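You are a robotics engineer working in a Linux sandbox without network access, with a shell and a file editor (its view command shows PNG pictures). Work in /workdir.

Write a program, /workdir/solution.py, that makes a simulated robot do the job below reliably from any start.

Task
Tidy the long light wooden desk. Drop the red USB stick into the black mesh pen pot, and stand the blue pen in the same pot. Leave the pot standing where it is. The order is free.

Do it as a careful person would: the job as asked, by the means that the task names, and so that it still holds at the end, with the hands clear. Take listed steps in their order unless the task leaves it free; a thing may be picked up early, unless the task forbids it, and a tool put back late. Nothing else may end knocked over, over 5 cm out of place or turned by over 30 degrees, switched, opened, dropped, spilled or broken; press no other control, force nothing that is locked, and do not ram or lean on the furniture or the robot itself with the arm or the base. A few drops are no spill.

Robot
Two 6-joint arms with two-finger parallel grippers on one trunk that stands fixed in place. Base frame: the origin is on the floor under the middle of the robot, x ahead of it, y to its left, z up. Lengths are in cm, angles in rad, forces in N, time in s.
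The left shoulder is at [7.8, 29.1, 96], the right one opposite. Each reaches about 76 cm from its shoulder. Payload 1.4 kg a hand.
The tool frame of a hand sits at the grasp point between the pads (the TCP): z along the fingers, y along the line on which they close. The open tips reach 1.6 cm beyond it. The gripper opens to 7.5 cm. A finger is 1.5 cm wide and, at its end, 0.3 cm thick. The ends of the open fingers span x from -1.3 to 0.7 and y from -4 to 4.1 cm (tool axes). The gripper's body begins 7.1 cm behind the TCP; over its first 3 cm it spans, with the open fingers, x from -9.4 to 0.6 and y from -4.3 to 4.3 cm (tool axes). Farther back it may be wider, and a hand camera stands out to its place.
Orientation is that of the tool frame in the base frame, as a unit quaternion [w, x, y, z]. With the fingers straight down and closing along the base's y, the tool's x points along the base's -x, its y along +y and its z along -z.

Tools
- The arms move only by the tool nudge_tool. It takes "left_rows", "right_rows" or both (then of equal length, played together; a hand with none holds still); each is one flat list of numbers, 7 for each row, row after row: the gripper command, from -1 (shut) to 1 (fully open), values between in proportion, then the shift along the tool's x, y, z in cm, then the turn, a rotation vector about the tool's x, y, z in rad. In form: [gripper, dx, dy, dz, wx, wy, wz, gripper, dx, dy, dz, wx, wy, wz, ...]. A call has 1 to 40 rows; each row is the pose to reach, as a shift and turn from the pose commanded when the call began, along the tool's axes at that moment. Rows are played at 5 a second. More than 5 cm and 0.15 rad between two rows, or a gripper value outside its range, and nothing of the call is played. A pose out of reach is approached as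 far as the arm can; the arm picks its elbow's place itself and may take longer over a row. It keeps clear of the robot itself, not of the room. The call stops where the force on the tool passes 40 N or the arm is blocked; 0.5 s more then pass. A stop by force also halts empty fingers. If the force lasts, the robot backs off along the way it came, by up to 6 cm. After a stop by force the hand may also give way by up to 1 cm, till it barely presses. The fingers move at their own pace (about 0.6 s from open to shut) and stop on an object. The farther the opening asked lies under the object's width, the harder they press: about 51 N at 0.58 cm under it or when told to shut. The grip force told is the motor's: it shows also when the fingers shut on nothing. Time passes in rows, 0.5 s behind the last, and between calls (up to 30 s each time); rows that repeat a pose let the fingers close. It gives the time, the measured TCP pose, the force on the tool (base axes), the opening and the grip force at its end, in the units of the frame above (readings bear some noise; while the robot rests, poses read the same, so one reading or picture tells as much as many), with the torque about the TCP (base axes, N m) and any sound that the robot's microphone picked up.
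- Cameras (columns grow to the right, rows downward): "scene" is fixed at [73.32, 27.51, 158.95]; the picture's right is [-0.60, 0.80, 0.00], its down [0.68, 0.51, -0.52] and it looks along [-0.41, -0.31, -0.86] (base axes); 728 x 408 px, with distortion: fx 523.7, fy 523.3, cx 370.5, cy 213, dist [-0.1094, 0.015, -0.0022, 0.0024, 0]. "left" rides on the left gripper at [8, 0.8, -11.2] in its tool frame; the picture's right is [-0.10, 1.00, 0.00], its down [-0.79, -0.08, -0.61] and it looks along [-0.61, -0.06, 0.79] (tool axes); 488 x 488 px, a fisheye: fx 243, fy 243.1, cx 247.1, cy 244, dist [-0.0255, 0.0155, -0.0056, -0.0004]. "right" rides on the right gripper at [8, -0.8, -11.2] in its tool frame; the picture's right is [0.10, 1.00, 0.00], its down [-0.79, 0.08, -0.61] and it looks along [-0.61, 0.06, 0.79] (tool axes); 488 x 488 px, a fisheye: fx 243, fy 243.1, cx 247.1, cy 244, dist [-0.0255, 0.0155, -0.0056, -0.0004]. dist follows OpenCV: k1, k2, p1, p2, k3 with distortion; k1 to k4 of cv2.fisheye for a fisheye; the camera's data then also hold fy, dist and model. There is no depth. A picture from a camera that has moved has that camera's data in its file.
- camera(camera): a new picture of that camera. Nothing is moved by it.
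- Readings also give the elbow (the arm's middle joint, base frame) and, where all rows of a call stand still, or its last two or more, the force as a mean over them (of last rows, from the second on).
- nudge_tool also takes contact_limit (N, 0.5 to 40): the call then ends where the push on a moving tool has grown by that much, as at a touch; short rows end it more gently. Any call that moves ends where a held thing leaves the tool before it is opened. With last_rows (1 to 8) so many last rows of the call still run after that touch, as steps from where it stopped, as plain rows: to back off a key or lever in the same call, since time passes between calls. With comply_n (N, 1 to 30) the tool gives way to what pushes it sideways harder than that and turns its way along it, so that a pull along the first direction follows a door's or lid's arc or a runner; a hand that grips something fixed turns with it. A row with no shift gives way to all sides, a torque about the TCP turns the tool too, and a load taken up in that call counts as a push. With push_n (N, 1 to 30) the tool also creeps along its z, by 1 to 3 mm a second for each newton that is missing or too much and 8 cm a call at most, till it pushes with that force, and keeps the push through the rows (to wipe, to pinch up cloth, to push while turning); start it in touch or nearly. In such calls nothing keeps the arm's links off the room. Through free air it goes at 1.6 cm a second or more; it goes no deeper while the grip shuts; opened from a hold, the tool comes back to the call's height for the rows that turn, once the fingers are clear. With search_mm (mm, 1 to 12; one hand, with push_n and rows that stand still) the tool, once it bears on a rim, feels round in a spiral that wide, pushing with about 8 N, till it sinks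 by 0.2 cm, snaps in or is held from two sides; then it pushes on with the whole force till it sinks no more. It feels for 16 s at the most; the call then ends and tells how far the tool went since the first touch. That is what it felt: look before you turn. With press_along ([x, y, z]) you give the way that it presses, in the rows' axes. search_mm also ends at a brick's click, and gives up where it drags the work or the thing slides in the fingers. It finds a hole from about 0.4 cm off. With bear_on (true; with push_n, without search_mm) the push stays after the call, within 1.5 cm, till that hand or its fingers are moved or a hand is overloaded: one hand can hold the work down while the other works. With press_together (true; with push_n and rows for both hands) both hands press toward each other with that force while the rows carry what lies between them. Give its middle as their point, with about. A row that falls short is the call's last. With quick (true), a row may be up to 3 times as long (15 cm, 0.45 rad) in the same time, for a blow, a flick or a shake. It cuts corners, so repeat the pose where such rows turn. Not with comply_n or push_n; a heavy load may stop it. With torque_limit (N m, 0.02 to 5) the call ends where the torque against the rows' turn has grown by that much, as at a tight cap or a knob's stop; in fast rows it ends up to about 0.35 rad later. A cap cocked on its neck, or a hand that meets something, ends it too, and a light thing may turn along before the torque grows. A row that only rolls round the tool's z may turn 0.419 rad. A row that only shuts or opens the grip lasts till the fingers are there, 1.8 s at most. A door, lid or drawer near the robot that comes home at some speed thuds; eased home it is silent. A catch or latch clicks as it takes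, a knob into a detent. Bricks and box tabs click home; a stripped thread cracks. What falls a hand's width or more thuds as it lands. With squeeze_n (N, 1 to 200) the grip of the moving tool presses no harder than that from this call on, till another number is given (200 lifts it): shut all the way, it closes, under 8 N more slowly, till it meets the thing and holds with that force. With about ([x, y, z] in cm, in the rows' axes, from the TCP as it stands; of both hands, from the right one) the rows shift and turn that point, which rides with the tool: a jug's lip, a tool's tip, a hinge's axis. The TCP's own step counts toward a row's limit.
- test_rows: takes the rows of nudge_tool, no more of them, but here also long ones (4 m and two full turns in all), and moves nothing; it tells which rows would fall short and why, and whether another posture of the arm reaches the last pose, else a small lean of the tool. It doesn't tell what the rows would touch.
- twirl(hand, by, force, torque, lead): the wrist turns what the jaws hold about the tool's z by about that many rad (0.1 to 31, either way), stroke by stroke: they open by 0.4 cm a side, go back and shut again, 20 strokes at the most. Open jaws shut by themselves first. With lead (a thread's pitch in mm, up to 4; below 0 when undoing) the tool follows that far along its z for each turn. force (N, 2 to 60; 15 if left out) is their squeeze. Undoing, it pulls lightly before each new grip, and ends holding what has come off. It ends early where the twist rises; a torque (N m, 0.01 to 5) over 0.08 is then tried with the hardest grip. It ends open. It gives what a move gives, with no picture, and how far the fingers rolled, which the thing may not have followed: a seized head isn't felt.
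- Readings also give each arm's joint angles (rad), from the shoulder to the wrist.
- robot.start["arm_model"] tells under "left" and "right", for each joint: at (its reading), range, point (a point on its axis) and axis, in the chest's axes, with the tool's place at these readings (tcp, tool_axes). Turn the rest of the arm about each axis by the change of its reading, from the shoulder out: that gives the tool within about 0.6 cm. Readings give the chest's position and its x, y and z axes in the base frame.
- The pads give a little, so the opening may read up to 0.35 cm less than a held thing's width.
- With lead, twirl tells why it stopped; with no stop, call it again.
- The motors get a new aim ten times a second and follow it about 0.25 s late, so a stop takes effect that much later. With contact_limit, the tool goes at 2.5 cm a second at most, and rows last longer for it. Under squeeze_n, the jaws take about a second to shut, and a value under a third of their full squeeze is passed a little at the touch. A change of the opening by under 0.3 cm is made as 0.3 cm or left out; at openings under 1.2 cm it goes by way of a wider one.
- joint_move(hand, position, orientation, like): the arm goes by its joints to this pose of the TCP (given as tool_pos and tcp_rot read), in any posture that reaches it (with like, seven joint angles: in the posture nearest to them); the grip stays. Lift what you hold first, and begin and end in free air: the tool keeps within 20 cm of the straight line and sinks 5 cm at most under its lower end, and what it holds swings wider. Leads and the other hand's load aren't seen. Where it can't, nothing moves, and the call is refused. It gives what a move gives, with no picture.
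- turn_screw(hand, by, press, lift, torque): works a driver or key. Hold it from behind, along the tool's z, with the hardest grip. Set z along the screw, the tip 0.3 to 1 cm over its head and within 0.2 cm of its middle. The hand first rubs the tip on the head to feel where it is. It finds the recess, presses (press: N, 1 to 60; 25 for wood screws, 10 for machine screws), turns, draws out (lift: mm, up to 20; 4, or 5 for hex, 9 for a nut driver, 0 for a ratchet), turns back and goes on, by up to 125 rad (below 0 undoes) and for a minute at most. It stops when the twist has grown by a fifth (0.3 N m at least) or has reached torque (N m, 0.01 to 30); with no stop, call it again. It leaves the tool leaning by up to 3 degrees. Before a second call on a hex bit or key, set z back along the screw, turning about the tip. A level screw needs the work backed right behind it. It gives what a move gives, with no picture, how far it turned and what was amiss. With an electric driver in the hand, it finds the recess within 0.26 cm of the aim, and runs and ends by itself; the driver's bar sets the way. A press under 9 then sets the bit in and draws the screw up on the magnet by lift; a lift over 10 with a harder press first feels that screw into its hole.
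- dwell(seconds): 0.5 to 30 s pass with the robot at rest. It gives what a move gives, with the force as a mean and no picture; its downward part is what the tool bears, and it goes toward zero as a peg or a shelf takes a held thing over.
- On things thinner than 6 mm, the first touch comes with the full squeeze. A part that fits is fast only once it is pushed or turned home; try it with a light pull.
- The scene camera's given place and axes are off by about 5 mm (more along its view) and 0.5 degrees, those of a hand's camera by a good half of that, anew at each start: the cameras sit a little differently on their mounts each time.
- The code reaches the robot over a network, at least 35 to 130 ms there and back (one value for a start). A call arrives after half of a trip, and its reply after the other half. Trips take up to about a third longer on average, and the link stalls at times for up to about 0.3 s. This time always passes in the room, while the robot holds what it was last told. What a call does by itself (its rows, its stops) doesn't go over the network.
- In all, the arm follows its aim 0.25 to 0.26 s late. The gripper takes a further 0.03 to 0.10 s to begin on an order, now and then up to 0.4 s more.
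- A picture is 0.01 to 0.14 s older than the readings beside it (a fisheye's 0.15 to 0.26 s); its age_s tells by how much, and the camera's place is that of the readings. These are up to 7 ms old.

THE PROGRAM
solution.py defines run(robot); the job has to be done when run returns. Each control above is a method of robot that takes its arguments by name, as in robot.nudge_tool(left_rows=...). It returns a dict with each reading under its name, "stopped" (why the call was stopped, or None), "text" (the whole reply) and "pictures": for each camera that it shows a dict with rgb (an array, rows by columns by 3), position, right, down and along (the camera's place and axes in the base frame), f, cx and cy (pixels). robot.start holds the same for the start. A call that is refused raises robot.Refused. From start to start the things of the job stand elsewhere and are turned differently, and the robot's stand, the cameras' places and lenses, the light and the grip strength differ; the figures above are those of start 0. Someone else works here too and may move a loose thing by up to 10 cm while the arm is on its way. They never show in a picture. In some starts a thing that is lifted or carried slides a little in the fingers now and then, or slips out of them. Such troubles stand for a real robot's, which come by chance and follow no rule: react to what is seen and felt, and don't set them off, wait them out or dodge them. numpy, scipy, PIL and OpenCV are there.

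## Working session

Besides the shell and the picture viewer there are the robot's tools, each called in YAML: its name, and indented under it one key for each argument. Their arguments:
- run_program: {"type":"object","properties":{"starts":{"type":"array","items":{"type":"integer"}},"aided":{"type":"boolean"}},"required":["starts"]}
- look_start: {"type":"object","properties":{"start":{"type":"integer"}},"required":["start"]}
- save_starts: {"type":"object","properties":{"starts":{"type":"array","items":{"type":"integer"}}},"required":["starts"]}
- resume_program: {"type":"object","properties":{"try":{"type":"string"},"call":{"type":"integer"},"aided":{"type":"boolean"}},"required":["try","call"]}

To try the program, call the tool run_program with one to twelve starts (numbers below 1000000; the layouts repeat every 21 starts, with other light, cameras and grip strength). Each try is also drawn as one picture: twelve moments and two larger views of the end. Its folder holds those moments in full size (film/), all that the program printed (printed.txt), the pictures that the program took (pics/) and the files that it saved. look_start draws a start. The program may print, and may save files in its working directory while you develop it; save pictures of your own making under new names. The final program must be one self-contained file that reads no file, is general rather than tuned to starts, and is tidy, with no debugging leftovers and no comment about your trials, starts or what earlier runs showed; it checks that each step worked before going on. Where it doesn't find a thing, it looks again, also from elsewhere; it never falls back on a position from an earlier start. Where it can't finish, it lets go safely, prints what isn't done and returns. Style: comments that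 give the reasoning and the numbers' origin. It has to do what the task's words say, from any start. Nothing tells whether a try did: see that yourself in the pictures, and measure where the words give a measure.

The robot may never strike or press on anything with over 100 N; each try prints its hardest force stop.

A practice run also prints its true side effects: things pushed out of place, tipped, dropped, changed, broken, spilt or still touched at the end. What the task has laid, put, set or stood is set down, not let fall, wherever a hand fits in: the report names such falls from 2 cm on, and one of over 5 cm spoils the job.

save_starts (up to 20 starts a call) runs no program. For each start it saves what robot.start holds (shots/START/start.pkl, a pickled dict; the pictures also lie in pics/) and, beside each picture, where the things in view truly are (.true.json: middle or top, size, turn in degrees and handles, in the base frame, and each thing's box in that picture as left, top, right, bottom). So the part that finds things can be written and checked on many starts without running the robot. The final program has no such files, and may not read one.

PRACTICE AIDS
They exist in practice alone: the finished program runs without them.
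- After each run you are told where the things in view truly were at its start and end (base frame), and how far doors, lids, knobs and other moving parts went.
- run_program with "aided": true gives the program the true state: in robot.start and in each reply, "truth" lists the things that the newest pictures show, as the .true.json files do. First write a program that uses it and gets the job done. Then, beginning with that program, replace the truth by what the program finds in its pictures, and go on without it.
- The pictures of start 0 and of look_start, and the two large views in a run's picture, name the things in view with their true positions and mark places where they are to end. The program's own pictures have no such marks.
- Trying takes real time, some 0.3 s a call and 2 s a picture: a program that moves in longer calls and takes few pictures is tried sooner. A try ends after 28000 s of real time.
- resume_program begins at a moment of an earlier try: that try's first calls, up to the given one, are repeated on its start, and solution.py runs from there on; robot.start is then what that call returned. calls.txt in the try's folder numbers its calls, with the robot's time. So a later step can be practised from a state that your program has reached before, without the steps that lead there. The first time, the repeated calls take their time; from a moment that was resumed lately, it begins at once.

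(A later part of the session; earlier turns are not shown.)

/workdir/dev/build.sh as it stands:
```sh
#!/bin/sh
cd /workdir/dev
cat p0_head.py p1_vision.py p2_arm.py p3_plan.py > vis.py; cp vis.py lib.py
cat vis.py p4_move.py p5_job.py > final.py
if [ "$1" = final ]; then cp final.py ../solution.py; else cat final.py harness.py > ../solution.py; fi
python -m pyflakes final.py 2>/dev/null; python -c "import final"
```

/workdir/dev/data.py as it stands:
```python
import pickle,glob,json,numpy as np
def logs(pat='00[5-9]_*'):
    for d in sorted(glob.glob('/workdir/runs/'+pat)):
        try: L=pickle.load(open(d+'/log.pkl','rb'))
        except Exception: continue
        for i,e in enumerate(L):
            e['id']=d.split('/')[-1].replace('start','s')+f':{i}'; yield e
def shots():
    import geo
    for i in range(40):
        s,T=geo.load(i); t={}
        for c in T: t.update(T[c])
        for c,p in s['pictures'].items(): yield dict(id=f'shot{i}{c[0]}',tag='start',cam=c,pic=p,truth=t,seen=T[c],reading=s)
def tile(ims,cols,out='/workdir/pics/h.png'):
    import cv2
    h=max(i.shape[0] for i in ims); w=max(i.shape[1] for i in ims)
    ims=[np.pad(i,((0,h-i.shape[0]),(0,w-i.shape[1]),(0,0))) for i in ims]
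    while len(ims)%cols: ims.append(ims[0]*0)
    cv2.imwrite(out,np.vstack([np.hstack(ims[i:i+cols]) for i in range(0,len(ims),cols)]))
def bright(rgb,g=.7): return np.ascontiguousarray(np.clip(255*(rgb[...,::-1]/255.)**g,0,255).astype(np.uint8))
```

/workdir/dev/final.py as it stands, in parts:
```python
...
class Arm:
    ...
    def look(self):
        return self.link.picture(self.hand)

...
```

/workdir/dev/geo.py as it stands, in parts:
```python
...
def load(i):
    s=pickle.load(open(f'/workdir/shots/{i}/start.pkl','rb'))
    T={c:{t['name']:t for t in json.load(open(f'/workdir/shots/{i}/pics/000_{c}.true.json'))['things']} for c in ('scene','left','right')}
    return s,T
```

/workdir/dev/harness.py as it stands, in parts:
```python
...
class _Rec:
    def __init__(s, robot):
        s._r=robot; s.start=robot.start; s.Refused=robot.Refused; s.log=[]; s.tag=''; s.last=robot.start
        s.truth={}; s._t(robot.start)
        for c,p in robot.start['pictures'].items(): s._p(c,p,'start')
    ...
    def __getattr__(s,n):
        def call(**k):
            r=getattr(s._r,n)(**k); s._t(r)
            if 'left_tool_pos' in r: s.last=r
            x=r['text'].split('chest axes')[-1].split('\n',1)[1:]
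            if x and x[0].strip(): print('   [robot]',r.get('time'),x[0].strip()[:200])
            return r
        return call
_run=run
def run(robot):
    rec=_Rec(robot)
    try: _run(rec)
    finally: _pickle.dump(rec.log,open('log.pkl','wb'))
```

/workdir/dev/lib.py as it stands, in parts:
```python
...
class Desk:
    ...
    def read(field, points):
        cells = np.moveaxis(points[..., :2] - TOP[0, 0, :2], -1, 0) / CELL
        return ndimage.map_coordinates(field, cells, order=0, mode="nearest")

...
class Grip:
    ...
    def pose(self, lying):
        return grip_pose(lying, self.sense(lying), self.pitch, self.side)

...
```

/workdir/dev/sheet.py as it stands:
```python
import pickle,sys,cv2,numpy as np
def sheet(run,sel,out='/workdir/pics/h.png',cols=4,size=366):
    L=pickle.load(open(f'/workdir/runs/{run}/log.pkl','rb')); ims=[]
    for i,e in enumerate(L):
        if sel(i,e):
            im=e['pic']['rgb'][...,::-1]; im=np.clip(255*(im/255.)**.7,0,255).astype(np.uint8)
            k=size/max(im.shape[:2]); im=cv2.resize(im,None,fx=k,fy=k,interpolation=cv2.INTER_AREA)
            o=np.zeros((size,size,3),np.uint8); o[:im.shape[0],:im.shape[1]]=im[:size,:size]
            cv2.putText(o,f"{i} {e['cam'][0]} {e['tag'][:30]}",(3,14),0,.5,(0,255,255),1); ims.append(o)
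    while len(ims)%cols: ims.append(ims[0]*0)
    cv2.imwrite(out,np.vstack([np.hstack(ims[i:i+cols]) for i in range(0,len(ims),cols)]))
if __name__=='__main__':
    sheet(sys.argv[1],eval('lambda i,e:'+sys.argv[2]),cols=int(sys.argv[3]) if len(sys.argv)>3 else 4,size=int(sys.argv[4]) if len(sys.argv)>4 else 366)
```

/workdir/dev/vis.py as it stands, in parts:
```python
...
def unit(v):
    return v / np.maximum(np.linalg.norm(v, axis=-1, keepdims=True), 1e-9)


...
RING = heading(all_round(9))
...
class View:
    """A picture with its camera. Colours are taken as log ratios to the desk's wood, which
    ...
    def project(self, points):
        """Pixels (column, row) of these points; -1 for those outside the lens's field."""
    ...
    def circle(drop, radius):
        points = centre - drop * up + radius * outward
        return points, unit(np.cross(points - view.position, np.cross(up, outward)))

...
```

View /workdir/pics/h.png

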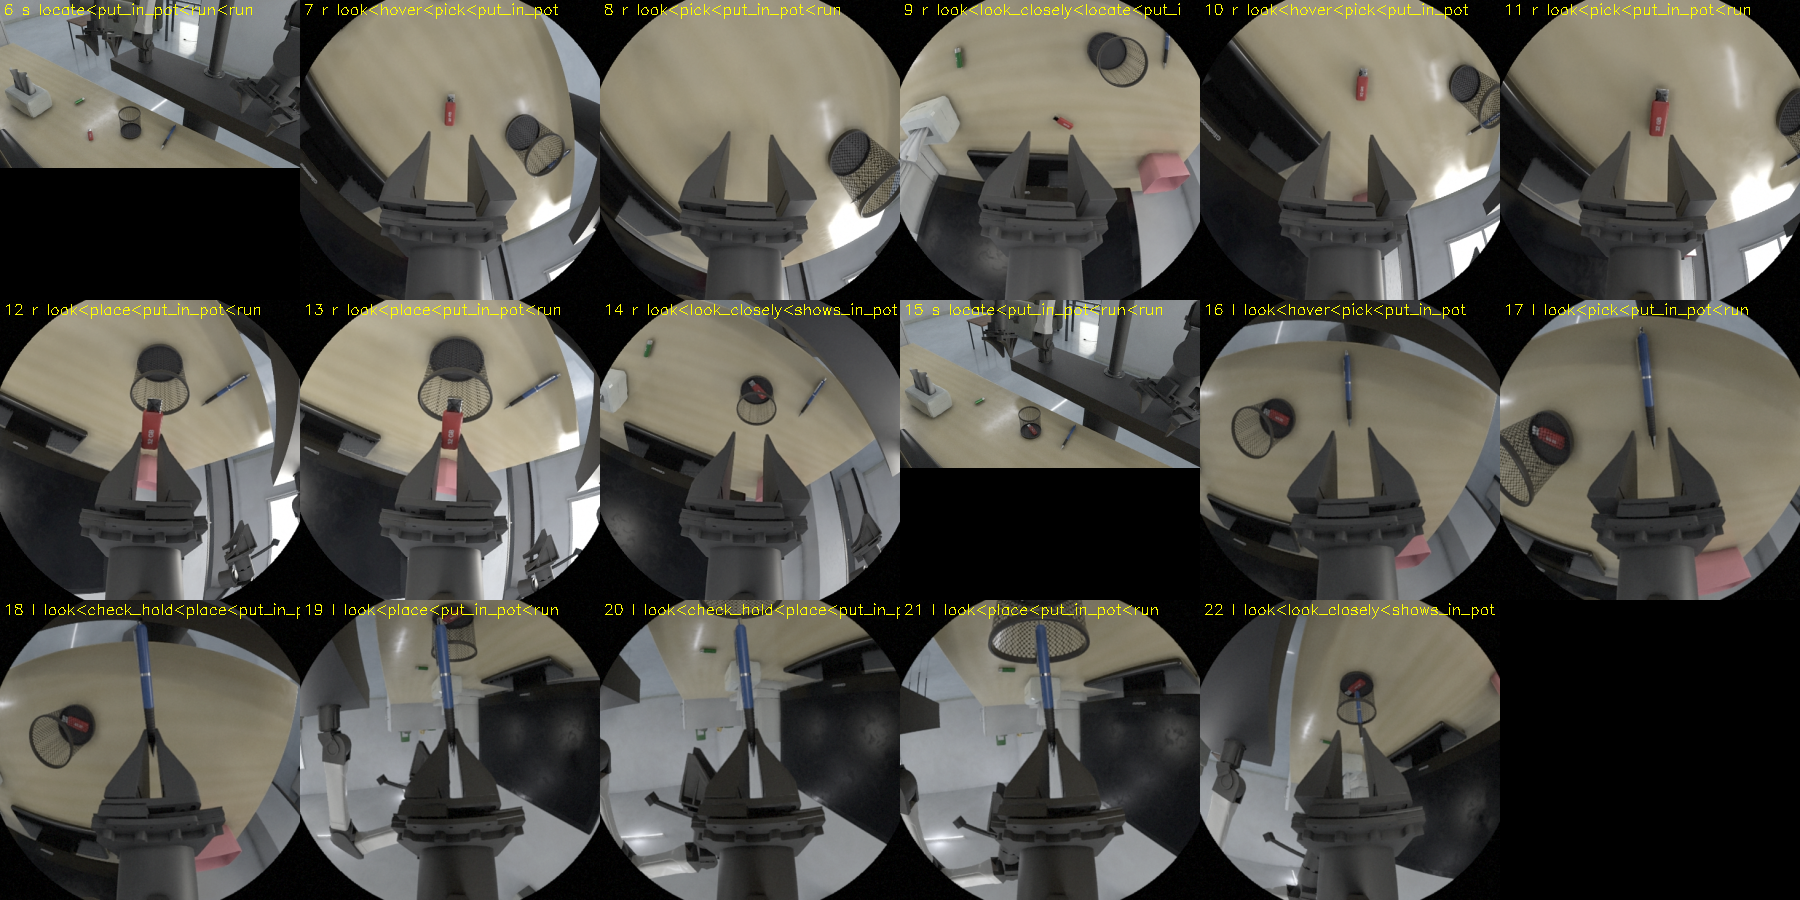

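```bash
cd /workdir/dev; python - <<'E'
s=open('harness.py').read()
s=s.replace("_run=run\n",'''_scores=[]; _climb=climb; _cur=[None]
def climb(*a):
    b,sc=_climb(*a); f=_sys._getframe(1); n=[]
    while f and len(n)<3: n.append(f.f_code.co_name); f=f.f_back
    k=_sys._getframe(1).f_locals.get('kind')
    _scores.append(('<'.join(n),k.name if k else '',float(sc),len(_cur[0].log)-1,b.tolist())); return b,sc
_run=run
''').replace("    rec=_Rec(robot)\n","    rec=_cur[0]=_Rec(robot)\n").replace("finally: _pickle.dump(rec.log,open('log.pkl','wb'))","finally: _pickle.dump(rec.log,open('log.pkl','wb')); _pickle.dump((_scores,rec.moves),open('scores.pkl','wb'))")
s=s.replace("s.truth={};","s.moves=[]; s.truth={};").replace("            if 'left_tool_pos' in r: s.last=r\n","""            if 'left_tool_pos' in r: s.last=r
            f=_sys._getframe(1); names=[]
            while f and len(names)<8: names.append(f.f_code.co_name); f=f.f_back
            s.moves.append(('<'.join(x for x in names if x not in('nudge','play','glide','run','put_in_pot')),list(k)[0][:-5],{a:b for a,b in r.items() if a not in('pictures','text','truth')}))
""")
open('harness.py','w').write(s)
E
cat > margins.py <<'E'
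import pickle,glob,sys,collections,numpy as np
D=collections.defaultdict(list)
for d in sorted(glob.glob('/workdir/runs/'+sys.argv[1])):
    try: S,M=pickle.load(open(d+'/scores.pkl','rb'))
    except Exception: continue
    for n,k,sc,i,b in S: D[n,k].append((round(sc,2),d.split('/')[-1].replace('start','s')+f':{i}'))
for k,v in sorted(D.items()):
    v.sort(); print(k,len(v),'median',v[len(v)//2][0],v[:5])
E
./build.sh; du -sh /workdir/runs; df -h /workdir | tail -1
```

```text
1.4G	/workdir/runs
/dev/vda        252G  2.9G   79G   4% /
```

run_program:
  starts: [106,107,108,109,110,111,112,113,117,118,119,120]

```text
start 106: the program ran to its end; ended at 189 s after 124 calls; force stops 0; side effects: none; picture: runs/011_start106/film.png
truly, at the start (base frame, cm): usb stick middle [56.8, -26.3, 70.4], turned 45.0 degrees; pen pot middle [37.5, -10.0, 74.9], turned 11.0 degrees; pen middle [52.7, 3.9, 70.5], turned 126.0 degrees
truly, at the end (base frame, cm): usb stick middle [38.0, -10.8, 70.8], turned 4.0 degrees; pen pot middle [37.5, -10.0, 74.9], turned 11.0 degrees; pen middle [37.4, -10.7, 76.2], turned 107.0 degrees; pink plastic box middle [25.8, 56.9, 75.5], turned 53.0 degrees; thick old television middle [71.2, 29.2, 99.0], turned -40.0 degrees
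The USB stick is in the pot.
The pen: it was moved while the hand came down.
The pen: the fingers did not close on it.
The pen: the fingers did not close on it.
   [robot] 121.4 stopped in row 7 (left hand): the held thing left the tool; the commanded pose is now the measured one
The pen: it slipped out of the fingers.
The pen: it is not over the middle of the pot.
The pen is in the pot.

start 107: the program ran to its end; ended at 140 s after 100 calls; force stops 0; side effects: none; picture: runs/011_start107/film.png
truly, at the start (base frame, cm): usb stick middle [55.9, -15.9, 70.4], turned 25.0 degrees; pen pot middle [42.1, -2.3, 74.9], turned 173.0 degrees; pen middle [33.3, 15.6, 70.5], turned -80.0 degrees
truly, at the end (base frame, cm): usb stick middle [41.0, -2.2, 70.8], turned -111.0 degrees; pen pot middle [42.1, -2.3, 74.9], turned 173.0 degrees; pen middle [42.6, -2.4, 76.3], turned 137.0 degrees; thick old television middle [67.7, 32.7, 99.0], turned -40.0 degrees; pink plastic box middle [22.3, 60.5, 75.5], turned 53.0 degrees
The USB stick: it does not show under the hand.
The USB stick is in the pot.
   [robot] 86.2 stopped in row 19 (left hand): the held thing left the tool; the commanded pose is now the measured one
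The pen: it slipped out of the fingers.
The pen is in the pot.

start 108: the program ran to its end; ended at 88 s after 66 calls; force stops 0; side effects: none; picture: runs/011_start108/film.png
truly, at the start (base frame, cm): usb stick middle [51.1, -13.4, 70.4], turned -25.0 degrees; pen pot middle [39.0, -6.9, 74.9], turned -57.0 degrees; pen middle [23.5, 7.3, 70.5], turned -8.0 degrees; aa battery middle [51.9, -24.0, 70.7], turned 45.0 degrees
truly, at the end (base frame, cm): usb stick middle [39.1, -7.7, 70.8], turned 35.0 degrees; pen pot middle [39.0, -6.9, 74.9], turned -57.0 degrees; pen middle [40.0, -9.3, 78.1], turned -81.0 degrees; aa battery middle [51.9, -24.0, 70.7], turned 45.0 degrees; pink plastic box middle [25.8, 56.9, 75.5], turned 53.0 degrees; thick old television middle [71.2, 29.2, 99.0], turned -40.0 degrees
The USB stick is in the pot.
The pen is in the pot.

start 109: the program ran to its end; ended at 87 s after 63 calls; force stops 0; side effects: none; picture: runs/011_start109/film.png
truly, at the start (base frame, cm): usb stick middle [57.6, -26.2, 70.4], turned -69.0 degrees; pen pot middle [61.2, -3.0, 74.9], turned -98.0 degrees; pen middle [40.9, 2.6, 70.5], turned 15.0 degrees
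truly, at the end (base frame, cm): usb stick middle [61.2, -4.2, 71.3], turned -179.0 degrees; pen pot middle [61.4, -3.0, 74.9], turned -98.0 degrees; pen middle [62.1, -5.0, 77.1], turned -69.0 degrees; pink plastic box middle [29.4, 53.4, 75.5], turned 53.0 degrees
   [robot] 37.4 heard: thud
The USB stick is in the pot.
The pen is in the pot.

start 110: the program ran to its end; ended at 92 s after 61 calls; force stops 0; side effects: none; picture: runs/011_start110/film.png
truly, at the start (base frame, cm): usb stick middle [47.5, -4.4, 70.4], turned 54.0 degrees; pen pot middle [37.5, -11.4, 74.9], turned 154.0 degrees; pen middle [20.5, 9.9, 70.5], turned 118.0 degrees; aa battery middle [59.0, -16.1, 70.7], turned 45.0 degrees
truly, at the end (base frame, cm): usb stick middle [37.5, -12.4, 70.8], turned -18.0 degrees; pen pot middle [37.6, -11.4, 74.9], turned 154.0 degrees; pen middle [38.1, -11.7, 76.3], turned 118.0 degrees; thick old television middle [67.7, 32.7, 99.0], turned -40.0 degrees; aa battery middle [59.0, -16.1, 70.7], turned 45.0 degrees; pink plastic box middle [22.3, 60.5, 75.5], turned 53.0 degrees
The USB stick is in the pot.
The pen is in the pot.

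start 111: the program ran to its end; ended at 94 s after 72 calls; force stops 0; side effects: none; picture: runs/011_start111/film.png
truly, at the start (base frame, cm): usb stick middle [56.8, -29.3, 70.4], turned -179.0 degrees; pen pot middle [46.1, -16.0, 74.9], turned 7.0 degrees; pen middle [34.2, -2.7, 70.5], turned -11.0 degrees
truly, at the end (base frame, cm): usb stick middle [47.9, -15.2, 71.3], turned -173.0 degrees; pen pot middle [47.3, -15.6, 74.9], turned 7.0 degrees; pen middle [48.0, -15.3, 76.3], turned 58.0 degrees; pink plastic box middle [25.8, 56.9, 75.5], turned 53.0 degrees; thick old television middle [71.2, 29.2, 99.0], turned -40.0 degrees
The USB stick: it was moved while the hand came down.
The USB stick is in the pot.
The pen is in the pot.

start 112: the program ran to its end; ended at 86 s after 59 calls; force stops 0; side effects: none; picture: runs/011_start112/film.png
truly, at the start (base frame, cm): usb stick middle [51.8, -15.4, 70.4], turned -7.0 degrees; pen pot middle [41.5, -0.2, 74.9], turned -51.0 degrees; pen middle [39.2, 12.7, 70.5], turned 78.0 degrees
truly, at the end (base frame, cm): usb stick middle [41.5, -0.5, 70.8], turned 68.0 degrees; pen pot middle [41.6, -0.2, 74.9], turned -51.0 degrees; pen middle [43.2, -2.1, 78.1], turned -42.0 degrees; pink plastic box middle [29.3, 60.5, 75.5], turned 53.0 degrees
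The USB stick is in the pot.
The pen is in the pot.

start 113: the program ran to its end; ended at 86 s after 59 calls; force stops 0; side effects: none; picture: runs/011_start113/film.png
truly, at the start (base frame, cm): usb stick middle [53.7, -16.6, 70.4], turned -24.0 degrees; pen pot middle [52.3, -4.4, 74.9], turned 50.0 degrees; pen middle [34.1, 20.5, 70.5], turned 81.0 degrees; thick old television middle [67.7, 32.7, 99.0], turned -40.0 degrees
truly, at the end (base frame, cm): usb stick middle [53.2, -5.1, 71.3], turned 39.0 degrees; pen pot middle [52.3, -4.4, 74.9], turned 50.0 degrees; pen middle [52.6, -4.7, 76.3], turned 140.0 degrees; thick old television middle [67.7, 32.7, 99.0], turned -40.0 degrees; pink plastic box middle [22.3, 60.5, 75.5], turned 53.0 degrees; aa battery middle [61.2, -18.3, 70.7], turned 45.0 degrees
The USB stick is in the pot.
The pen is in the pot.

start 117: the program ran to its end; ended at 145 s after 98 calls; force stops 0; side effects: none; picture: runs/011_start117/film.png
truly, at the start (base frame, cm): usb stick middle [56.3, -10.9, 70.4], turned -5.0 degrees; pen pot middle [53.0, -0.9, 74.9], turned -6.0 degrees; pen middle [62.0, 12.6, 70.5], turned 116.0 degrees
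truly, at the end (base frame, cm): usb stick middle [52.7, -1.4, 71.3], turned 32.0 degrees; pen pot middle [53.0, -0.9, 74.9], turned -6.0 degrees; pen middle [53.5, -1.2, 76.2], turned 141.0 degrees
The USB stick: it was moved while the hand came down.
The USB stick is in the pot.
The pen: it needs another grip for the way into the pot.
The pen is in the pot.

start 118: the program ran to its end; ended at 92 s after 59 calls; force stops 0; side effects: none; picture: runs/011_start118/film.png
truly, at the start (base frame, cm): usb stick middle [41.7, -3.3, 70.4], turned -80.0 degrees; pen pot middle [37.7, 5.4, 74.9], turned 33.0 degrees; pen middle [25.1, 5.7, 70.5], turned 46.0 degrees; aa battery middle [54.5, -11.7, 70.7], turned 45.0 degrees
truly, at the end (base frame, cm): usb stick middle [38.7, 5.8, 70.8], turned -32.0 degrees; pen pot middle [37.9, 5.3, 74.9], turned 33.0 degrees; pen middle [40.1, 3.9, 78.2], turned -34.0 degrees; pink plastic box middle [25.8, 56.9, 75.5], turned 53.0 degrees; aa battery middle [54.5, -11.7, 70.7], turned 45.0 degrees; thick old television middle [71.2, 29.2, 99.0], turned -40.0 degrees
The USB stick is in the pot.
The pen is in the pot.

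start 119: the program ran to its end; ended at 117 s after 76 calls; force stops 0; side effects: none; picture: runs/011_start119/film.png
truly, at the start (base frame, cm): usb stick middle [49.7, -1.6, 70.4], turned -107.0 degrees; pen pot middle [31.7, -3.3, 74.9], turned 34.0 degrees; pen middle [28.0, 15.8, 70.5], turned 36.0 degrees; aa battery middle [52.7, -9.8, 70.7], turned 45.0 degrees
truly, at the end (base frame, cm): usb stick middle [31.1, -4.1, 70.8], turned 132.0 degrees; pen pot middle [31.8, -3.4, 74.9], turned 35.0 degrees; pen middle [31.6, -4.1, 76.2], turned -87.0 degrees; pink plastic box middle [29.4, 53.4, 75.5], turned 53.0 degrees; aa battery middle [52.7, -9.8, 70.7], turned 45.0 degrees
The USB stick: it does not show under the hand.
The USB stick is in the pot.
The pen is in the pot.

start 120: the program ran to its end; ended at 87 s after 67 calls; force stops 0; side effects: none; picture: runs/011_start120/film.png
truly, at the start (base frame, cm): usb stick middle [55.2, -12.3, 70.4], turned 17.0 degrees; pen pot middle [41.4, -6.0, 74.9], turned 9.0 degrees; pen middle [26.1, 16.8, 70.5], turned -41.0 degrees
truly, at the end (base frame, cm): usb stick middle [41.7, -6.3, 70.8], turned 14.0 degrees; pen pot middle [41.4, -6.0, 74.9], turned 9.0 degrees; pen middle [41.7, -8.7, 78.1], turned -95.0 degrees; aa battery middle [54.1, -21.8, 70.7], turned 45.0 degrees; pink plastic box middle [25.8, 56.9, 75.5], turned 53.0 degrees; thick old television middle [71.2, 29.2, 99.0], turned -40.0 degrees
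The USB stick is in the pot.
The pen: it was moved while the hand came down.
The pen is in the pot.
```

```bash
cd /workdir/dev; python margins.py '011*'; python sheet.py 011_start106 "i>11" 7 260; cat > moves.py <<'E'
import pickle,sys,numpy as np,base
S,M=pickle.load(open(f'/workdir/runs/{sys.argv[1]}/scores.pkl','rb'))
t0,t1=map(float,sys.argv[2:4])
for n,h,r in M:
    if t0<=r['time']<=t1:
        p,R=base.pose(r,h); print(f"{r['time']:6.1f} {h[0]} {n:45s}",p,'z',R[:,2].round(2),'w',r[h+'_width'],'F',r[h+'_contact_force'],r['stopped'] or '')
E
python moves.py 011_start106 45 190
```

```text
('find_lying<locate<put_in_pot', 'USB stick') 16 median 0.68 [(0.5, '011_s118:6'), (0.55, '011_s111:6'), (0.57, '011_s109:6'), (0.61, '011_s108:6'), (0.63, '011_s107:6')]
('find_lying<locate<put_in_pot', 'pen') 19 median 0.67 [(0.4, '011_s118:12'), (0.43, '011_s109:12'), (0.44, '011_s119:15'), (0.55, '011_s111:15'), (0.57, '011_s112:12')]
('find_lying<sight_again<hover', 'USB stick') 17 median 0.75 [(0.58, '011_s119:10'), (0.73, '011_s107:10'), (0.73, '011_s110:8'), (0.74, '011_s113:7'), (0.74, '011_s117:10')]
('find_lying<sight_again<hover', 'pen') 20 median 0.81 [(0.67, '011_s107:21'), (0.73, '011_s117:17'), (0.78, '011_s118:13'), (0.79, '011_s110:14'), (0.8, '011_s106:22')]
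('find_lying<sight_again<pick', 'USB stick') 15 median 0.77 [(0.26, '011_s107:8'), (0.59, '011_s107:11'), (0.72, '011_s119:11'), (0.72, '011_s120:8'), (0.76, '011_s108:8')]
('find_lying<sight_again<pick', 'pen') 19 median 0.81 [(0.72, '011_s107:22'), (0.73, '011_s117:18'), (0.79, '011_s120:14'), (0.8, '011_s106:17'), (0.8, '011_s106:20')]
('find_pot<survey<put_in_pot', '') 12 median 2.26 [(1.68, '011_s110:5'), (1.72, '011_s111:5'), (1.74, '011_s106:5'), (1.86, '011_s119:5'), (1.87, '011_s117:5')]
('fit_pot<place<put_in_pot', '') 25 median 2.29 [(0.96, '011_s106:30'), (1.16, '011_s106:34'), (1.24, '011_s111:21'), (1.29, '011_s109:18'), (1.32, '011_s119:21')]
('fit_pot<sight_pot<hover', '') 21 median 2.32 [(0.67, '011_s107:16'), (1.52, '011_s108:13'), (1.66, '011_s111:7'), (1.76, '011_s111:16'), (1.88, '011_s120:7')]
('fit_pot<sight_pot<place', '') 25 median 2.52 [(2.25, '011_s109:16'), (2.26, '011_s106:28'), (2.28, '011_s119:19'), (2.33, '011_s118:16'), (2.36, '011_s107:24')]
('fit_pot<sight_pot<shows_in_pot', '') 25 median 2.54 [(2.39, '011_s108:19'), (2.44, '011_s106:35'), (2.44, '011_s107:27'), (2.45, '011_s110:12'), (2.46, '011_s111:22')]
('pen_in_hand<check_hold<place', '') 28 median 0.83 [(0.57, '011_s106:29'), (0.64, '011_s106:31'), (0.64, '011_s110:16'), (0.64, '011_s110:18'), (0.75, '011_s111:20')]
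('seen_in_pot<shows_in_pot<put_in_pot', 'pen') 13 median 0.52 [(0.16, '011_s107:19'), (0.4, '011_s108:19'), (0.41, '011_s107:27'), (0.42, '011_s110:20'), (0.42, '011_s113:19')]
  46.1 r travel<go<go_to_pose<hover<pick               [48.82  7.45 84.27] z [ 0.3   0.1  -0.95] w 3.3 F [-7.3, -9.0, -0.7] 
  47.5 r shift<steer<pick                              [49.68  6.82 82.54] z [ 0.3   0.12 -0.95] w 3.3 F [-4.1, -3.0, 0.1] 
  49.4 r shift<steer<pick                              [49.91  6.81 75.32] z [ 0.31  0.12 -0.94] w 3.3 F [-0.5, -0.3, 2.1] 
  50.2 r shift<steer<pick                              [49.84  6.61 74.43] z [ 0.31  0.12 -0.94] w 3.3 F [-0.5, 1.0, 1.7] 
  52.6 r shift<back_off<recover                        [49.46  6.   82.56] z [ 0.29  0.1  -0.95] w 3.3 F [0.0, 1.7, -2.4] 
  58.0 r travel<go<look_closely<locate                 [46.95  5.58 88.84] z [ 0.42  0.24 -0.87] w 3.3 F [8.6, 7.3, 0.6] 
  62.3 r travel<rest<go<go_to_pose<hover               [ 29.58 -26.76  99.15] z [ 0.33  0.21 -0.92] w 3.3 F [-0.4, 1.4, -1.8] 
  66.3 l travel<go<go_to_pose<hover<pick               [59.19  6.31 84.4 ] z [ 0.47 -0.02 -0.88] w 3.22 F [-9.2, 5.5, -0.6] 
  67.7 l shift<steer<pick                              [57.93  7.03 81.59] z [ 0.45 -0.01 -0.89] w 3.22 F [13.9, -8.4, -1.7] 
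  69.6 l shift<steer<pick                              [58.68  6.89 76.12] z [ 0.47 -0.02 -0.88] w 3.22 F [4.5, -2.9, 0.3] 
  70.6 l shift<steer<pick                              [58.42  6.97 74.6 ] z [ 0.48 -0.02 -0.88] w 3.22 F [-0.6, 0.5, 1.2] 
  71.8 l shift<steer<pick                              [58.33  7.33 74.13] z [ 0.48 -0.02 -0.88] w 3.22 F [1.0, -1.0, 1.3] 
  73.2 l shift<touch_down<pick                         [58.28  7.33 72.55] z [ 0.48 -0.02 -0.88] w 3.22 F [-1.9, 0.3, 4.0] 
  74.0 l shift<touch_down<pick                         [58.27  7.33 72.52] z [ 0.47 -0.02 -0.88] w 3.22 F [-4.5, 1.6, 5.1] 
  74.8 l shift<touch_down<pick                         [58.28  7.33 72.49] z [ 0.47 -0.01 -0.88] w 3.23 F [-10.0, 4.6, 7.0] 
  76.4 l set_opening<pick<<module>                     [58.84  7.13 72.7 ] z [ 0.5  -0.02 -0.87] w 0.0 F [-5.2, 2.5, 5.8] 
  78.0 l set_opening<pick<<module>                     [59.16  7.35 72.55] z [ 0.51 -0.01 -0.86] w 3.2 F [-4.1, 2.1, 4.2] 
  80.5 l shift<back_off<recover                        [57.92  7.94 81.7 ] z [ 0.46  0.   -0.89] w 3.2 F [0.3, 0.6, -2.0] 
  82.9 l travel<go<look_closely<locate                 [51.48 14.2  91.03] z [ 0.22 -0.12 -0.97] w 3.2 F [5.9, -1.8, 0.2] 
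  85.5 l travel<go<go_to_pose<hover<pick               [59.26  8.19 84.33] z [ 0.46  0.01 -0.89] w 3.2 F [-11.2, 6.0, 0.1] 
  87.0 l shift<steer<pick                              [59.47  7.42 83.34] z [ 0.47  0.   -0.88] w 3.2 F [3.1, -1.5, 1.3] 
  88.8 l shift<steer<pick                              [59.31  7.39 74.59] z [ 0.47  0.   -0.88] w 3.2 F [-0.8, 1.9, 3.2] 
  90.1 l shift<steer<pick                              [59.07  7.48 74.07] z [ 0.47  0.03 -0.88] w 3.2 F [-13.8, 8.0, 3.5] 
  91.5 l shift<touch_down<pick                         [58.89  7.53 72.56] z [ 0.47  0.03 -0.88] w 3.2 F [-8.0, 6.0, 4.1] 
  92.3 l shift<touch_down<pick                         [58.9   7.52 72.53] z [ 0.47  0.03 -0.88] w 3.2 F [-9.9, 6.3, 5.2] 
  93.1 l shift<touch_down<pick                         [58.89  7.51 72.51] z [ 0.47  0.04 -0.88] w 3.2 F [-6.5, 4.4, 6.4] 
  95.0 l set_opening<pick<<module>                     [59.43  7.26 72.68] z [ 0.49  0.03 -0.87] w 0.0 F [-6.8, 4.8, 6.2] 
  96.6 l set_opening<pick<<module>                     [59.56  7.35 72.53] z [ 0.5   0.04 -0.87] w 3.18 F [-7.8, 3.7, 5.5] 
  99.0 l shift<back_off<recover                        [58.67  7.76 81.78] z [ 0.45  0.05 -0.89] w 3.2 F [-4.9, 2.9, -2.0] 
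 104.7 l travel<go<look_closely<locate                 [46.85 16.99 89.63] z [ 0.43 -0.25 -0.87] w 3.2 F [-4.3, 1.6, 0.2] 
 107.3 l travel<go<go_to_pose<hover<pick               [59.96  8.14 84.18] z [ 0.47  0.03 -0.88] w 3.2 F [7.9, -4.2, 0.2] 
 108.5 l shift<steer<pick                              [59.67  7.74 83.35] z [ 0.47  0.04 -0.88] w 3.2 F [3.0, -1.8, 1.8] 
 110.3 l shift<steer<pick                              [59.7   7.67 74.75] z [ 0.47  0.03 -0.88] w 3.2 F [0.8, 0.2, 2.0] 
 111.5 l shift<steer<pick                              [59.49  7.88 73.86] z [ 0.47  0.06 -0.88] w 3.2 F [-8.1, 6.0, 2.5] 
 112.3 l shift<steer<pick                              [59.97  7.61 74.66] z [ 0.47  0.06 -0.88] w 3.2 F [-11.3, 6.8, 2.5] 
 113.2 l shift<steer<pick                              [59.51  7.83 73.9 ] z [ 0.46  0.06 -0.88] w 3.2 F [6.8, -2.8, -0.7] 
 114.0 l shift<steer<pick                              [59.82  7.62 74.63] z [ 0.47  0.06 -0.88] w 3.2 F [-5.7, 4.6, 1.2] 
 115.7 l shift<touch_down<pick                         [59.84  7.58 72.56] z [ 0.47  0.06 -0.88] w 3.2 F [-8.0, 4.6, 2.7] 
 116.5 l shift<touch_down<pick                         [59.92  7.52 72.54] z [ 0.47  0.06 -0.88] w 3.2 F [-7.2, 4.0, 3.2] 
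 117.4 l shift<touch_down<pick                         [59.97  7.66 72.5 ] z [ 0.47  0.07 -0.88] w 3.2 F [-15.1, 7.9, 6.1] 
 119.0 l set_opening<pick<<module>                     [59.92  7.51 72.28] z [ 0.47  0.07 -0.88] w 0.82 F [-7.6, 4.0, 3.2] 
 121.4 l shift<pick                                    [59.47  7.97 79.44] z [ 0.45  0.08 -0.89] w 0.0 F [-0.2, -0.6, 0.0] stopped in row 7 (left hand): the held thing left the tool; the commanded pose is now the measured one
 122.8 l shift<back_off<recover                        [59.56  8.   84.48] z [ 0.46  0.07 -0.88] w 0.0 F [-3.6, 2.1, 0.6] 
 128.5 l travel<go<look_closely<locate                 [47.1  17.16 88.6 ] z [ 0.43 -0.25 -0.87] w 0.0 F [-0.9, 0.5, 0.5] 
 131.5 l travel<go<go_to_pose<hover<pick               [60.18  8.7  83.33] z [ 0.47 -0.06 -0.88] w 3.2 F [-12.4, 7.2, 0.7] 
 132.7 l shift<steer<pick                              [60.03  8.15 83.13] z [ 0.47 -0.06 -0.88] w 3.2 F [-3.7, 3.1, -0.7] 
 134.5 l shift<steer<pick                              [60.06  7.98 74.75] z [ 0.48 -0.06 -0.88] w 3.2 F [-3.3, 1.0, 3.4] 
 135.7 l shift<steer<pick                              [59.79  8.42 74.27] z [ 0.48 -0.03 -0.88] w 3.2 F [-6.2, 3.6, 2.1] 
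 137.2 l shift<touch_down<pick                         [59.51  8.53 72.51] z [ 0.47 -0.03 -0.88] w 3.2 F [-7.7, 4.8, 4.1] 
 138.0 l shift<touch_down<pick                         [59.54  8.55 72.48] z [ 0.47 -0.02 -0.88] w 3.2 F [-9.9, 5.3, 6.1] 
 139.6 l set_opening<pick<<module>                     [59.64  8.48 72.16] z [ 0.47 -0.02 -0.88] w 0.83 F [-5.7, 3.2, 4.2] 
 141.8 l shift<pick                                    [59.48  8.76 81.61] z [ 0.45 -0.01 -0.89] w 0.83 F [0.1, 0.8, -2.7] 
 149.5 l travel<go<go_to_pose<place                    [36.16 -1.75 91.93] z [ 0.01 -0.9  -0.43] w 0.83 F [-4.4, 2.5, 0.3] 
 152.8 l shift<steer<place                             [ 36.33 -12.42  93.75] z [-0.   -0.99 -0.11] w 0.83 F [-1.6, 2.0, 3.3] 
 154.0 l shift<steer<place                             [ 36.93 -12.61  94.33] z [ 0.   -0.99 -0.1 ] w 0.83 F [-3.2, 2.4, 0.5] 
 155.6 l shift<steer<place                             [ 36.9 -12.   87.3] z [ 0.   -0.99 -0.1 ] w 0.83 F [0.8, -1.4, 1.8] 
 158.1 l shift<back_off<recover                        [ 36.63 -11.7   92.57] z [ 0.   -0.99 -0.12] w 0.83 F [-0.3, -1.2, -5.5] 
 165.9 l travel<go<go_to_pose<place                    [32.16 -2.35 92.17] z [ 0.46 -0.78 -0.42] w 0.83 F [1.2, 0.7, 3.7] 
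 168.8 l shift<steer<place                             [ 37.57 -12.06  94.01] z [ 0.49 -0.85 -0.17] w 0.83 F [-2.5, 4.6, 1.7] 
 170.1 l shift<steer<place                             [ 38.13 -12.89  94.94] z [ 0.49 -0.86 -0.15] w 0.83 F [-2.3, 2.9, 1.5] 
 171.7 l shift<steer<place                             [ 37.57 -12.15  87.6 ] z [ 0.5  -0.86 -0.15] w 0.83 F [-0.1, -0.3, 3.5] 
 173.3 l shift<steer<place                             [ 37.53 -12.25  86.48] z [ 0.49 -0.85 -0.17] w 0.83 F [-2.1, 3.5, 2.6] 
 174.1 l shift<steer<place                             [ 37.9 -12.7  86.9] z [ 0.49 -0.86 -0.16] w 0.86 F [-1.5, 2.2, -0.8] 
 176.1 l shift<steer<place                             [ 37.47 -12.17  82.98] z [ 0.49 -0.86 -0.15] w 0.86 F [1.0, 0.3, 1.7] 
 177.8 l set_opening<let_go<place                      [ 37.47 -12.17  82.95] z [ 0.49 -0.86 -0.15] w 2.16 F [0.2, -0.4, 2.1] 
 179.6 l shift<place                                   [34.39 -7.17 87.34] z [ 0.5  -0.86 -0.15] w 2.16 F [0.5, -3.3, -4.8] 
 180.6 l shift<back_off<place                          [34.33 -7.06 89.58] z [ 0.5  -0.85 -0.15] w 2.16 F [1.4, -2.0, -4.4] 
 184.5 l travel<go<look_closely<shows_in_pot           [33.34 -5.11 95.33] z [ 0.13 -0.23 -0.96] w 2.16 F [-3.0, 5.1, -4.0] 
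 188.9 l travel<rest<withdraw                          [29.18 26.79 98.  ] z [ 0.31 -0.21 -0.93] w 2.16 F [3.6, -1.8, 3.5] 
```

View /workdir/pics/h.png

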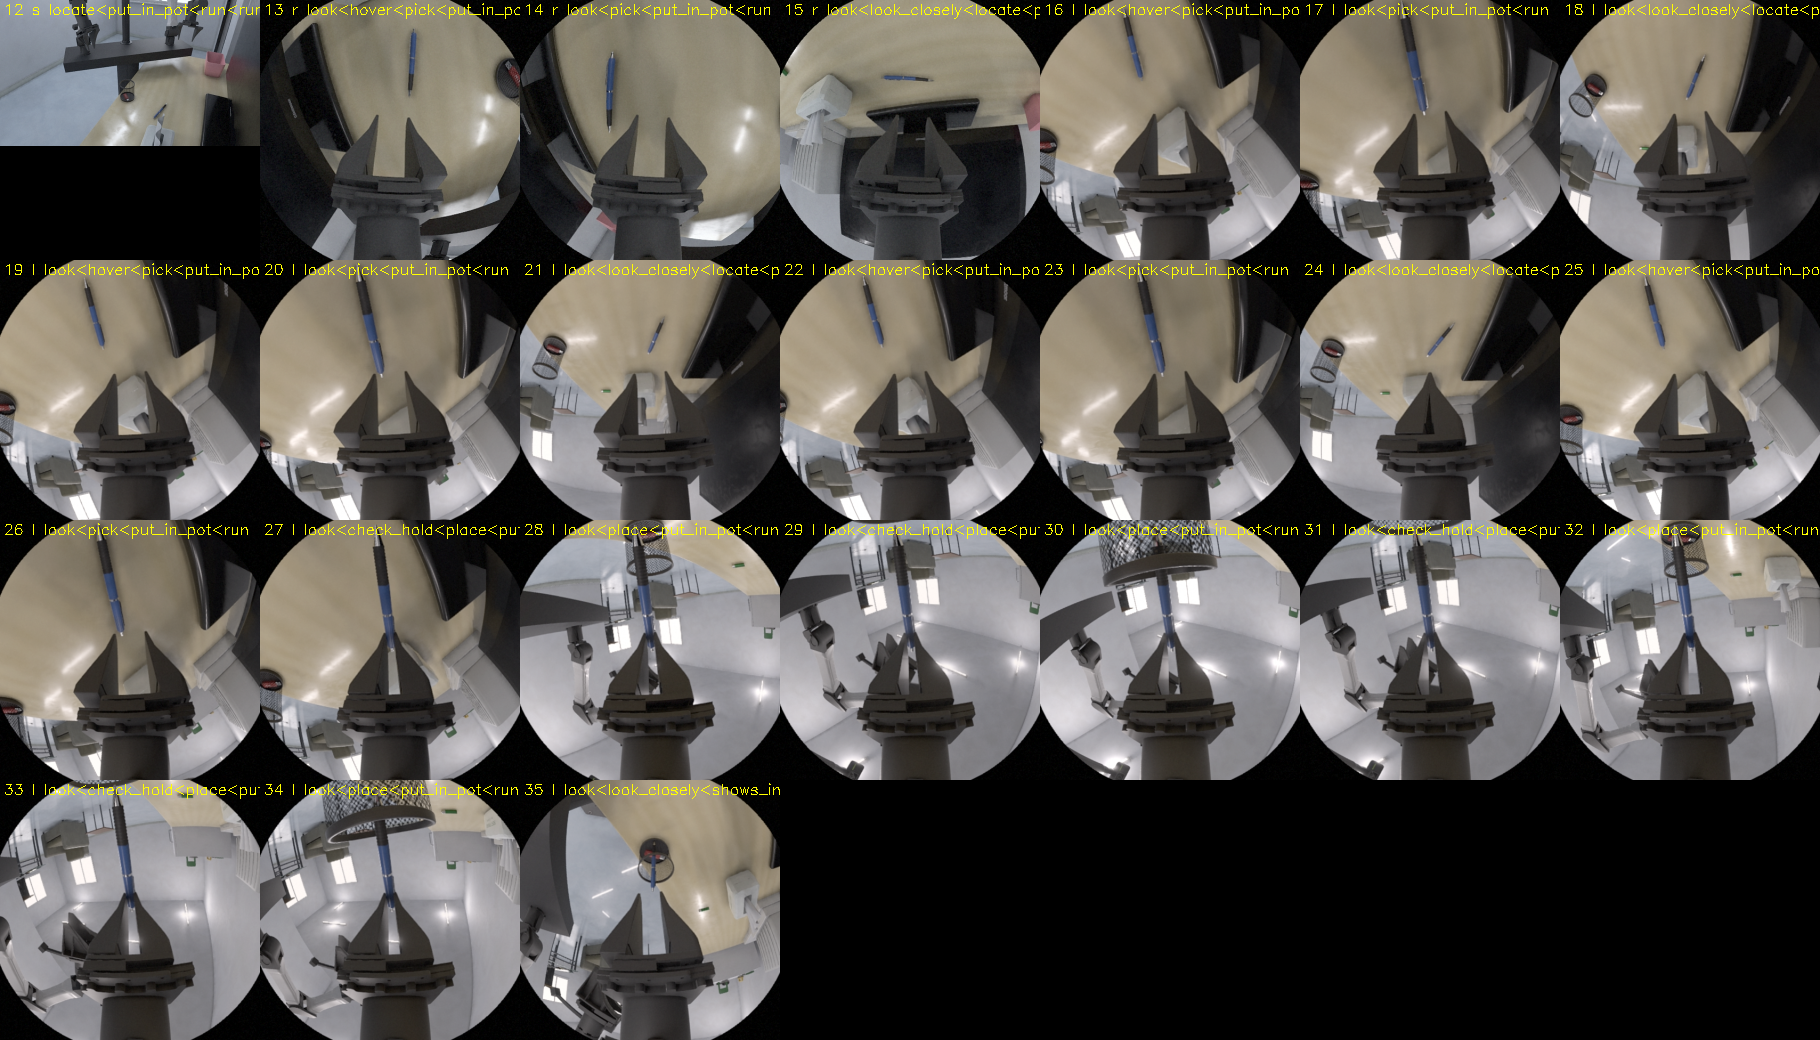

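```bash
cd /workdir/dev; python moves.py 011_start111 30 95 | cut -c1-150; cat > t_part.py <<'E'
import data,pickle,sys,cv2,numpy as np,glob
from vis import *
ims=[]
for d in sorted(glob.glob('/workdir/runs/'+sys.argv[1])):
    S,M=pickle.load(open(d+'/scores.pkl','rb')); L=pickle.load(open(d+'/log.pkl','rb')); look=None
    for n,k,sc,i,b in S:
        if n=='fit_pot<sight_pot<place': look=np.array(b)
        if n.startswith('fit_pot<place') and L[i]['reading'][L[i]['cam']+'_width']<1.3 or (len(sys.argv)>2 and 'place' in n and n.startswith('fit_pot')):
            e=L[i]; v=View(e['pic']); im=data.bright(e['pic']['rgb']); b=np.array(b); up=unit(np.array([*b[3:],1]))
            for dz in (0,.7,9.8):
                for p in v.project(b[:3]-dz*up+4*(RING-up*(RING@up)[:,None])): cv2.circle(im,tuple(int(round(x)) for x in p),1,(0,255,0),-1)
            im=im[:250,94:394].copy(); cv2.putText(im,f"{d[-3:]}:{i} {sc:.2f} d{(b[:3]-look[:3]).round(1)}",(3,243),0,.5,(0,255,255),1); ims.append(im)
data.tile(ims,6)
E
python t_part.py '011*'
```

```text
  30.1 r shift<touch_down<pick                         [ 54.19 -21.18  71.83] z [ 0.09  0.11 -0.99] w 4.0 F [-7.3, -0.2, 3.1] 
  30.9 r shift<touch_down<pick                         [ 54.21 -21.16  71.83] z [ 0.09  0.11 -0.99] w 4.0 F [-1.5, -0.4, 2.1] 
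  32.5 r set_opening<pick<<module>                     [ 54.31 -21.14  71.8 ] z [ 0.1   0.11 -0.99] w 1.76 F [-2.5, -0.3, 1.7] 
  34.9 r shift<pick                                    [ 53.64 -21.34  82.92] z [ 0.07  0.1  -0.99] w 1.73 F [-1.3, 0.2, -1.9] 
  37.4 r travel<go<go_to_pose<place                    [ 45.27 -15.58  89.22] z [ 0.61  0.17 -0.78] w 1.73 F [6.1, 1.5, 1.1] 
  39.0 r shift<steer<place                             [ 45.72 -15.63  88.37] z [ 0.62  0.17 -0.76] w 1.73 F [-0.1, 1.4, 3.1] 
  39.8 r shift<steer<place                             [ 45.4  -15.75  87.19] z [ 0.62  0.17 -0.77] w 1.73 F [-0.3, 0.8, 0.9] 
  40.8 r shift<steer<place                             [ 45.69 -15.73  85.47] z [ 0.62  0.17 -0.76] w 1.73 F [-2.4, -0.8, 3.1] 
  42.4 r shift<steer<place                             [ 45.52 -15.98  85.15] z [ 0.62  0.17 -0.76] w 1.73 F [-0.2, 1.3, 1.7] 
  43.8 r shift<steer<place                             [ 45.55 -16.03  82.03] z [ 0.62  0.17 -0.76] w 1.73 F [-0.7, 0.4, 2.4] 
  45.4 r set_opening<let_go<place                      [ 45.52 -16.08  81.94] z [ 0.63  0.17 -0.76] w 3.02 F [-1.3, -0.1, 1.8] 
  47.4 r shift<place                                   [ 41.62 -17.27  89.68] z [ 0.61  0.17 -0.77] w 3.02 F [4.2, 1.2, -2.7] 
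  49.4 r travel<go<look_closely<shows_in_pot           [ 40.53 -18.33  96.17] z [ 0.23  0.12 -0.97] w 3.02 F [-5.7, -1.0, -3.0] 
  51.9 r travel<rest<withdraw                          [ 29.64 -26.92  98.99] z [ 0.32  0.21 -0.93] w 3.02 F [3.3, 1.5, 2.2] 
  55.9 r travel<go<go_to_pose<hover<pick               [38.05 -2.66 84.1 ] z [-0.1  -0.07 -0.99] w 3.31 F [-4.6, -3.4, 0.1] 
  57.6 r shift<steer<pick                              [38.47 -2.44 82.82] z [-0.11 -0.08 -0.99] w 3.31 F [-6.4, -4.8, -0.8] 
  59.4 r shift<steer<pick                              [38.9  -2.25 74.5 ] z [-0.09 -0.08 -0.99] w 3.31 F [-3.5, -2.1, 2.5] 
  60.2 r shift<steer<pick                              [38.18 -2.69 73.67] z [-0.11 -0.09 -0.99] w 3.31 F [0.5, 1.1, 0.0] 
  61.3 r shift<steer<pick                              [38.27 -2.72 74.04] z [-0.11 -0.09 -0.99] w 3.31 F [3.7, 2.2, -2.2] 
  62.7 r shift<touch_down<pick                         [38.54 -2.5  72.56] z [-0.1  -0.08 -0.99] w 3.31 F [-1.9, -1.4, 1.8] 
  63.5 r shift<touch_down<pick                         [38.45 -2.6  72.07] z [-0.1  -0.09 -0.99] w 3.31 F [-2.5, -1.0, 1.4] 
  64.3 r shift<touch_down<pick                         [38.46 -2.57 71.93] z [-0.1  -0.08 -0.99] w 3.31 F [-5.1, -4.5, 4.2] 
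  65.0 r shift<touch_down<pick                         [38.46 -2.53 71.92] z [-0.1  -0.08 -0.99] w 3.31 F [-5.0, -3.6, 3.4] 
  66.7 r set_opening<pick<<module>                     [38.76 -2.27 71.81] z [-0.09 -0.07 -0.99] w 0.83 F [-0.9, 0.7, 2.4] 
  69.0 r shift<pick                                    [38.01 -2.89 82.9 ] z [-0.12 -0.1  -0.99] w 0.83 F [-0.1, 0.8, -4.0] 
  74.1 r travel<go<go_to_pose<place                    [ 37.   -20.31  93.8 ] z [ 0.78  0.45 -0.43] w 0.83 F [4.3, 2.0, 1.2] 
  77.1 r shift<steer<place                             [ 47.48 -15.39  94.65] z [ 0.83  0.48 -0.3 ] w 0.83 F [-4.4, -2.0, 0.0] 
  78.2 r shift<steer<place                             [ 48.93 -14.53  95.26] z [ 0.83  0.48 -0.28] w 0.83 F [-4.1, -1.7, -1.1] 
  79.8 r shift<steer<place                             [ 48.1  -14.89  88.1 ] z [ 0.83  0.48 -0.29] w 0.83 F [0.1, 0.0, 3.4] 
  81.3 r shift<steer<place                             [ 47.54 -15.02  87.42] z [ 0.83  0.48 -0.29] w 0.83 F [0.1, -0.2, 2.8] 
  83.3 r shift<steer<place                             [ 47.63 -15.22  84.48] z [ 0.85  0.49 -0.22] w 0.83 F [0.7, 0.4, 6.8] 
  84.7 r set_opening<let_go<place                      [ 47.76 -15.19  84.77] z [ 0.85  0.49 -0.21] w 2.23 F [0.9, 1.4, 1.7] 
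  86.5 r shift<place                                   [ 41.48 -18.45  87.71] z [ 0.85  0.48 -0.21] w 2.23 F [1.8, 1.0, -2.9] 
  87.3 r shift<back_off<place                          [ 41.37 -18.51  88.81] z [ 0.85  0.48 -0.21] w 2.23 F [-0.4, 1.1, 0.6] 
  90.7 r travel<go<look_closely<shows_in_pot           [ 39.71 -18.5   95.6 ] z [ 0.29  0.15 -0.94] w 2.23 F [-7.5, -2.8, -3.4] 
  93.5 r travel<rest<withdraw                          [ 28.36 -27.05  97.68] z [ 0.38  0.23 -0.9 ] w 2.23 F [2.8, 2.0, 2.7] 
```

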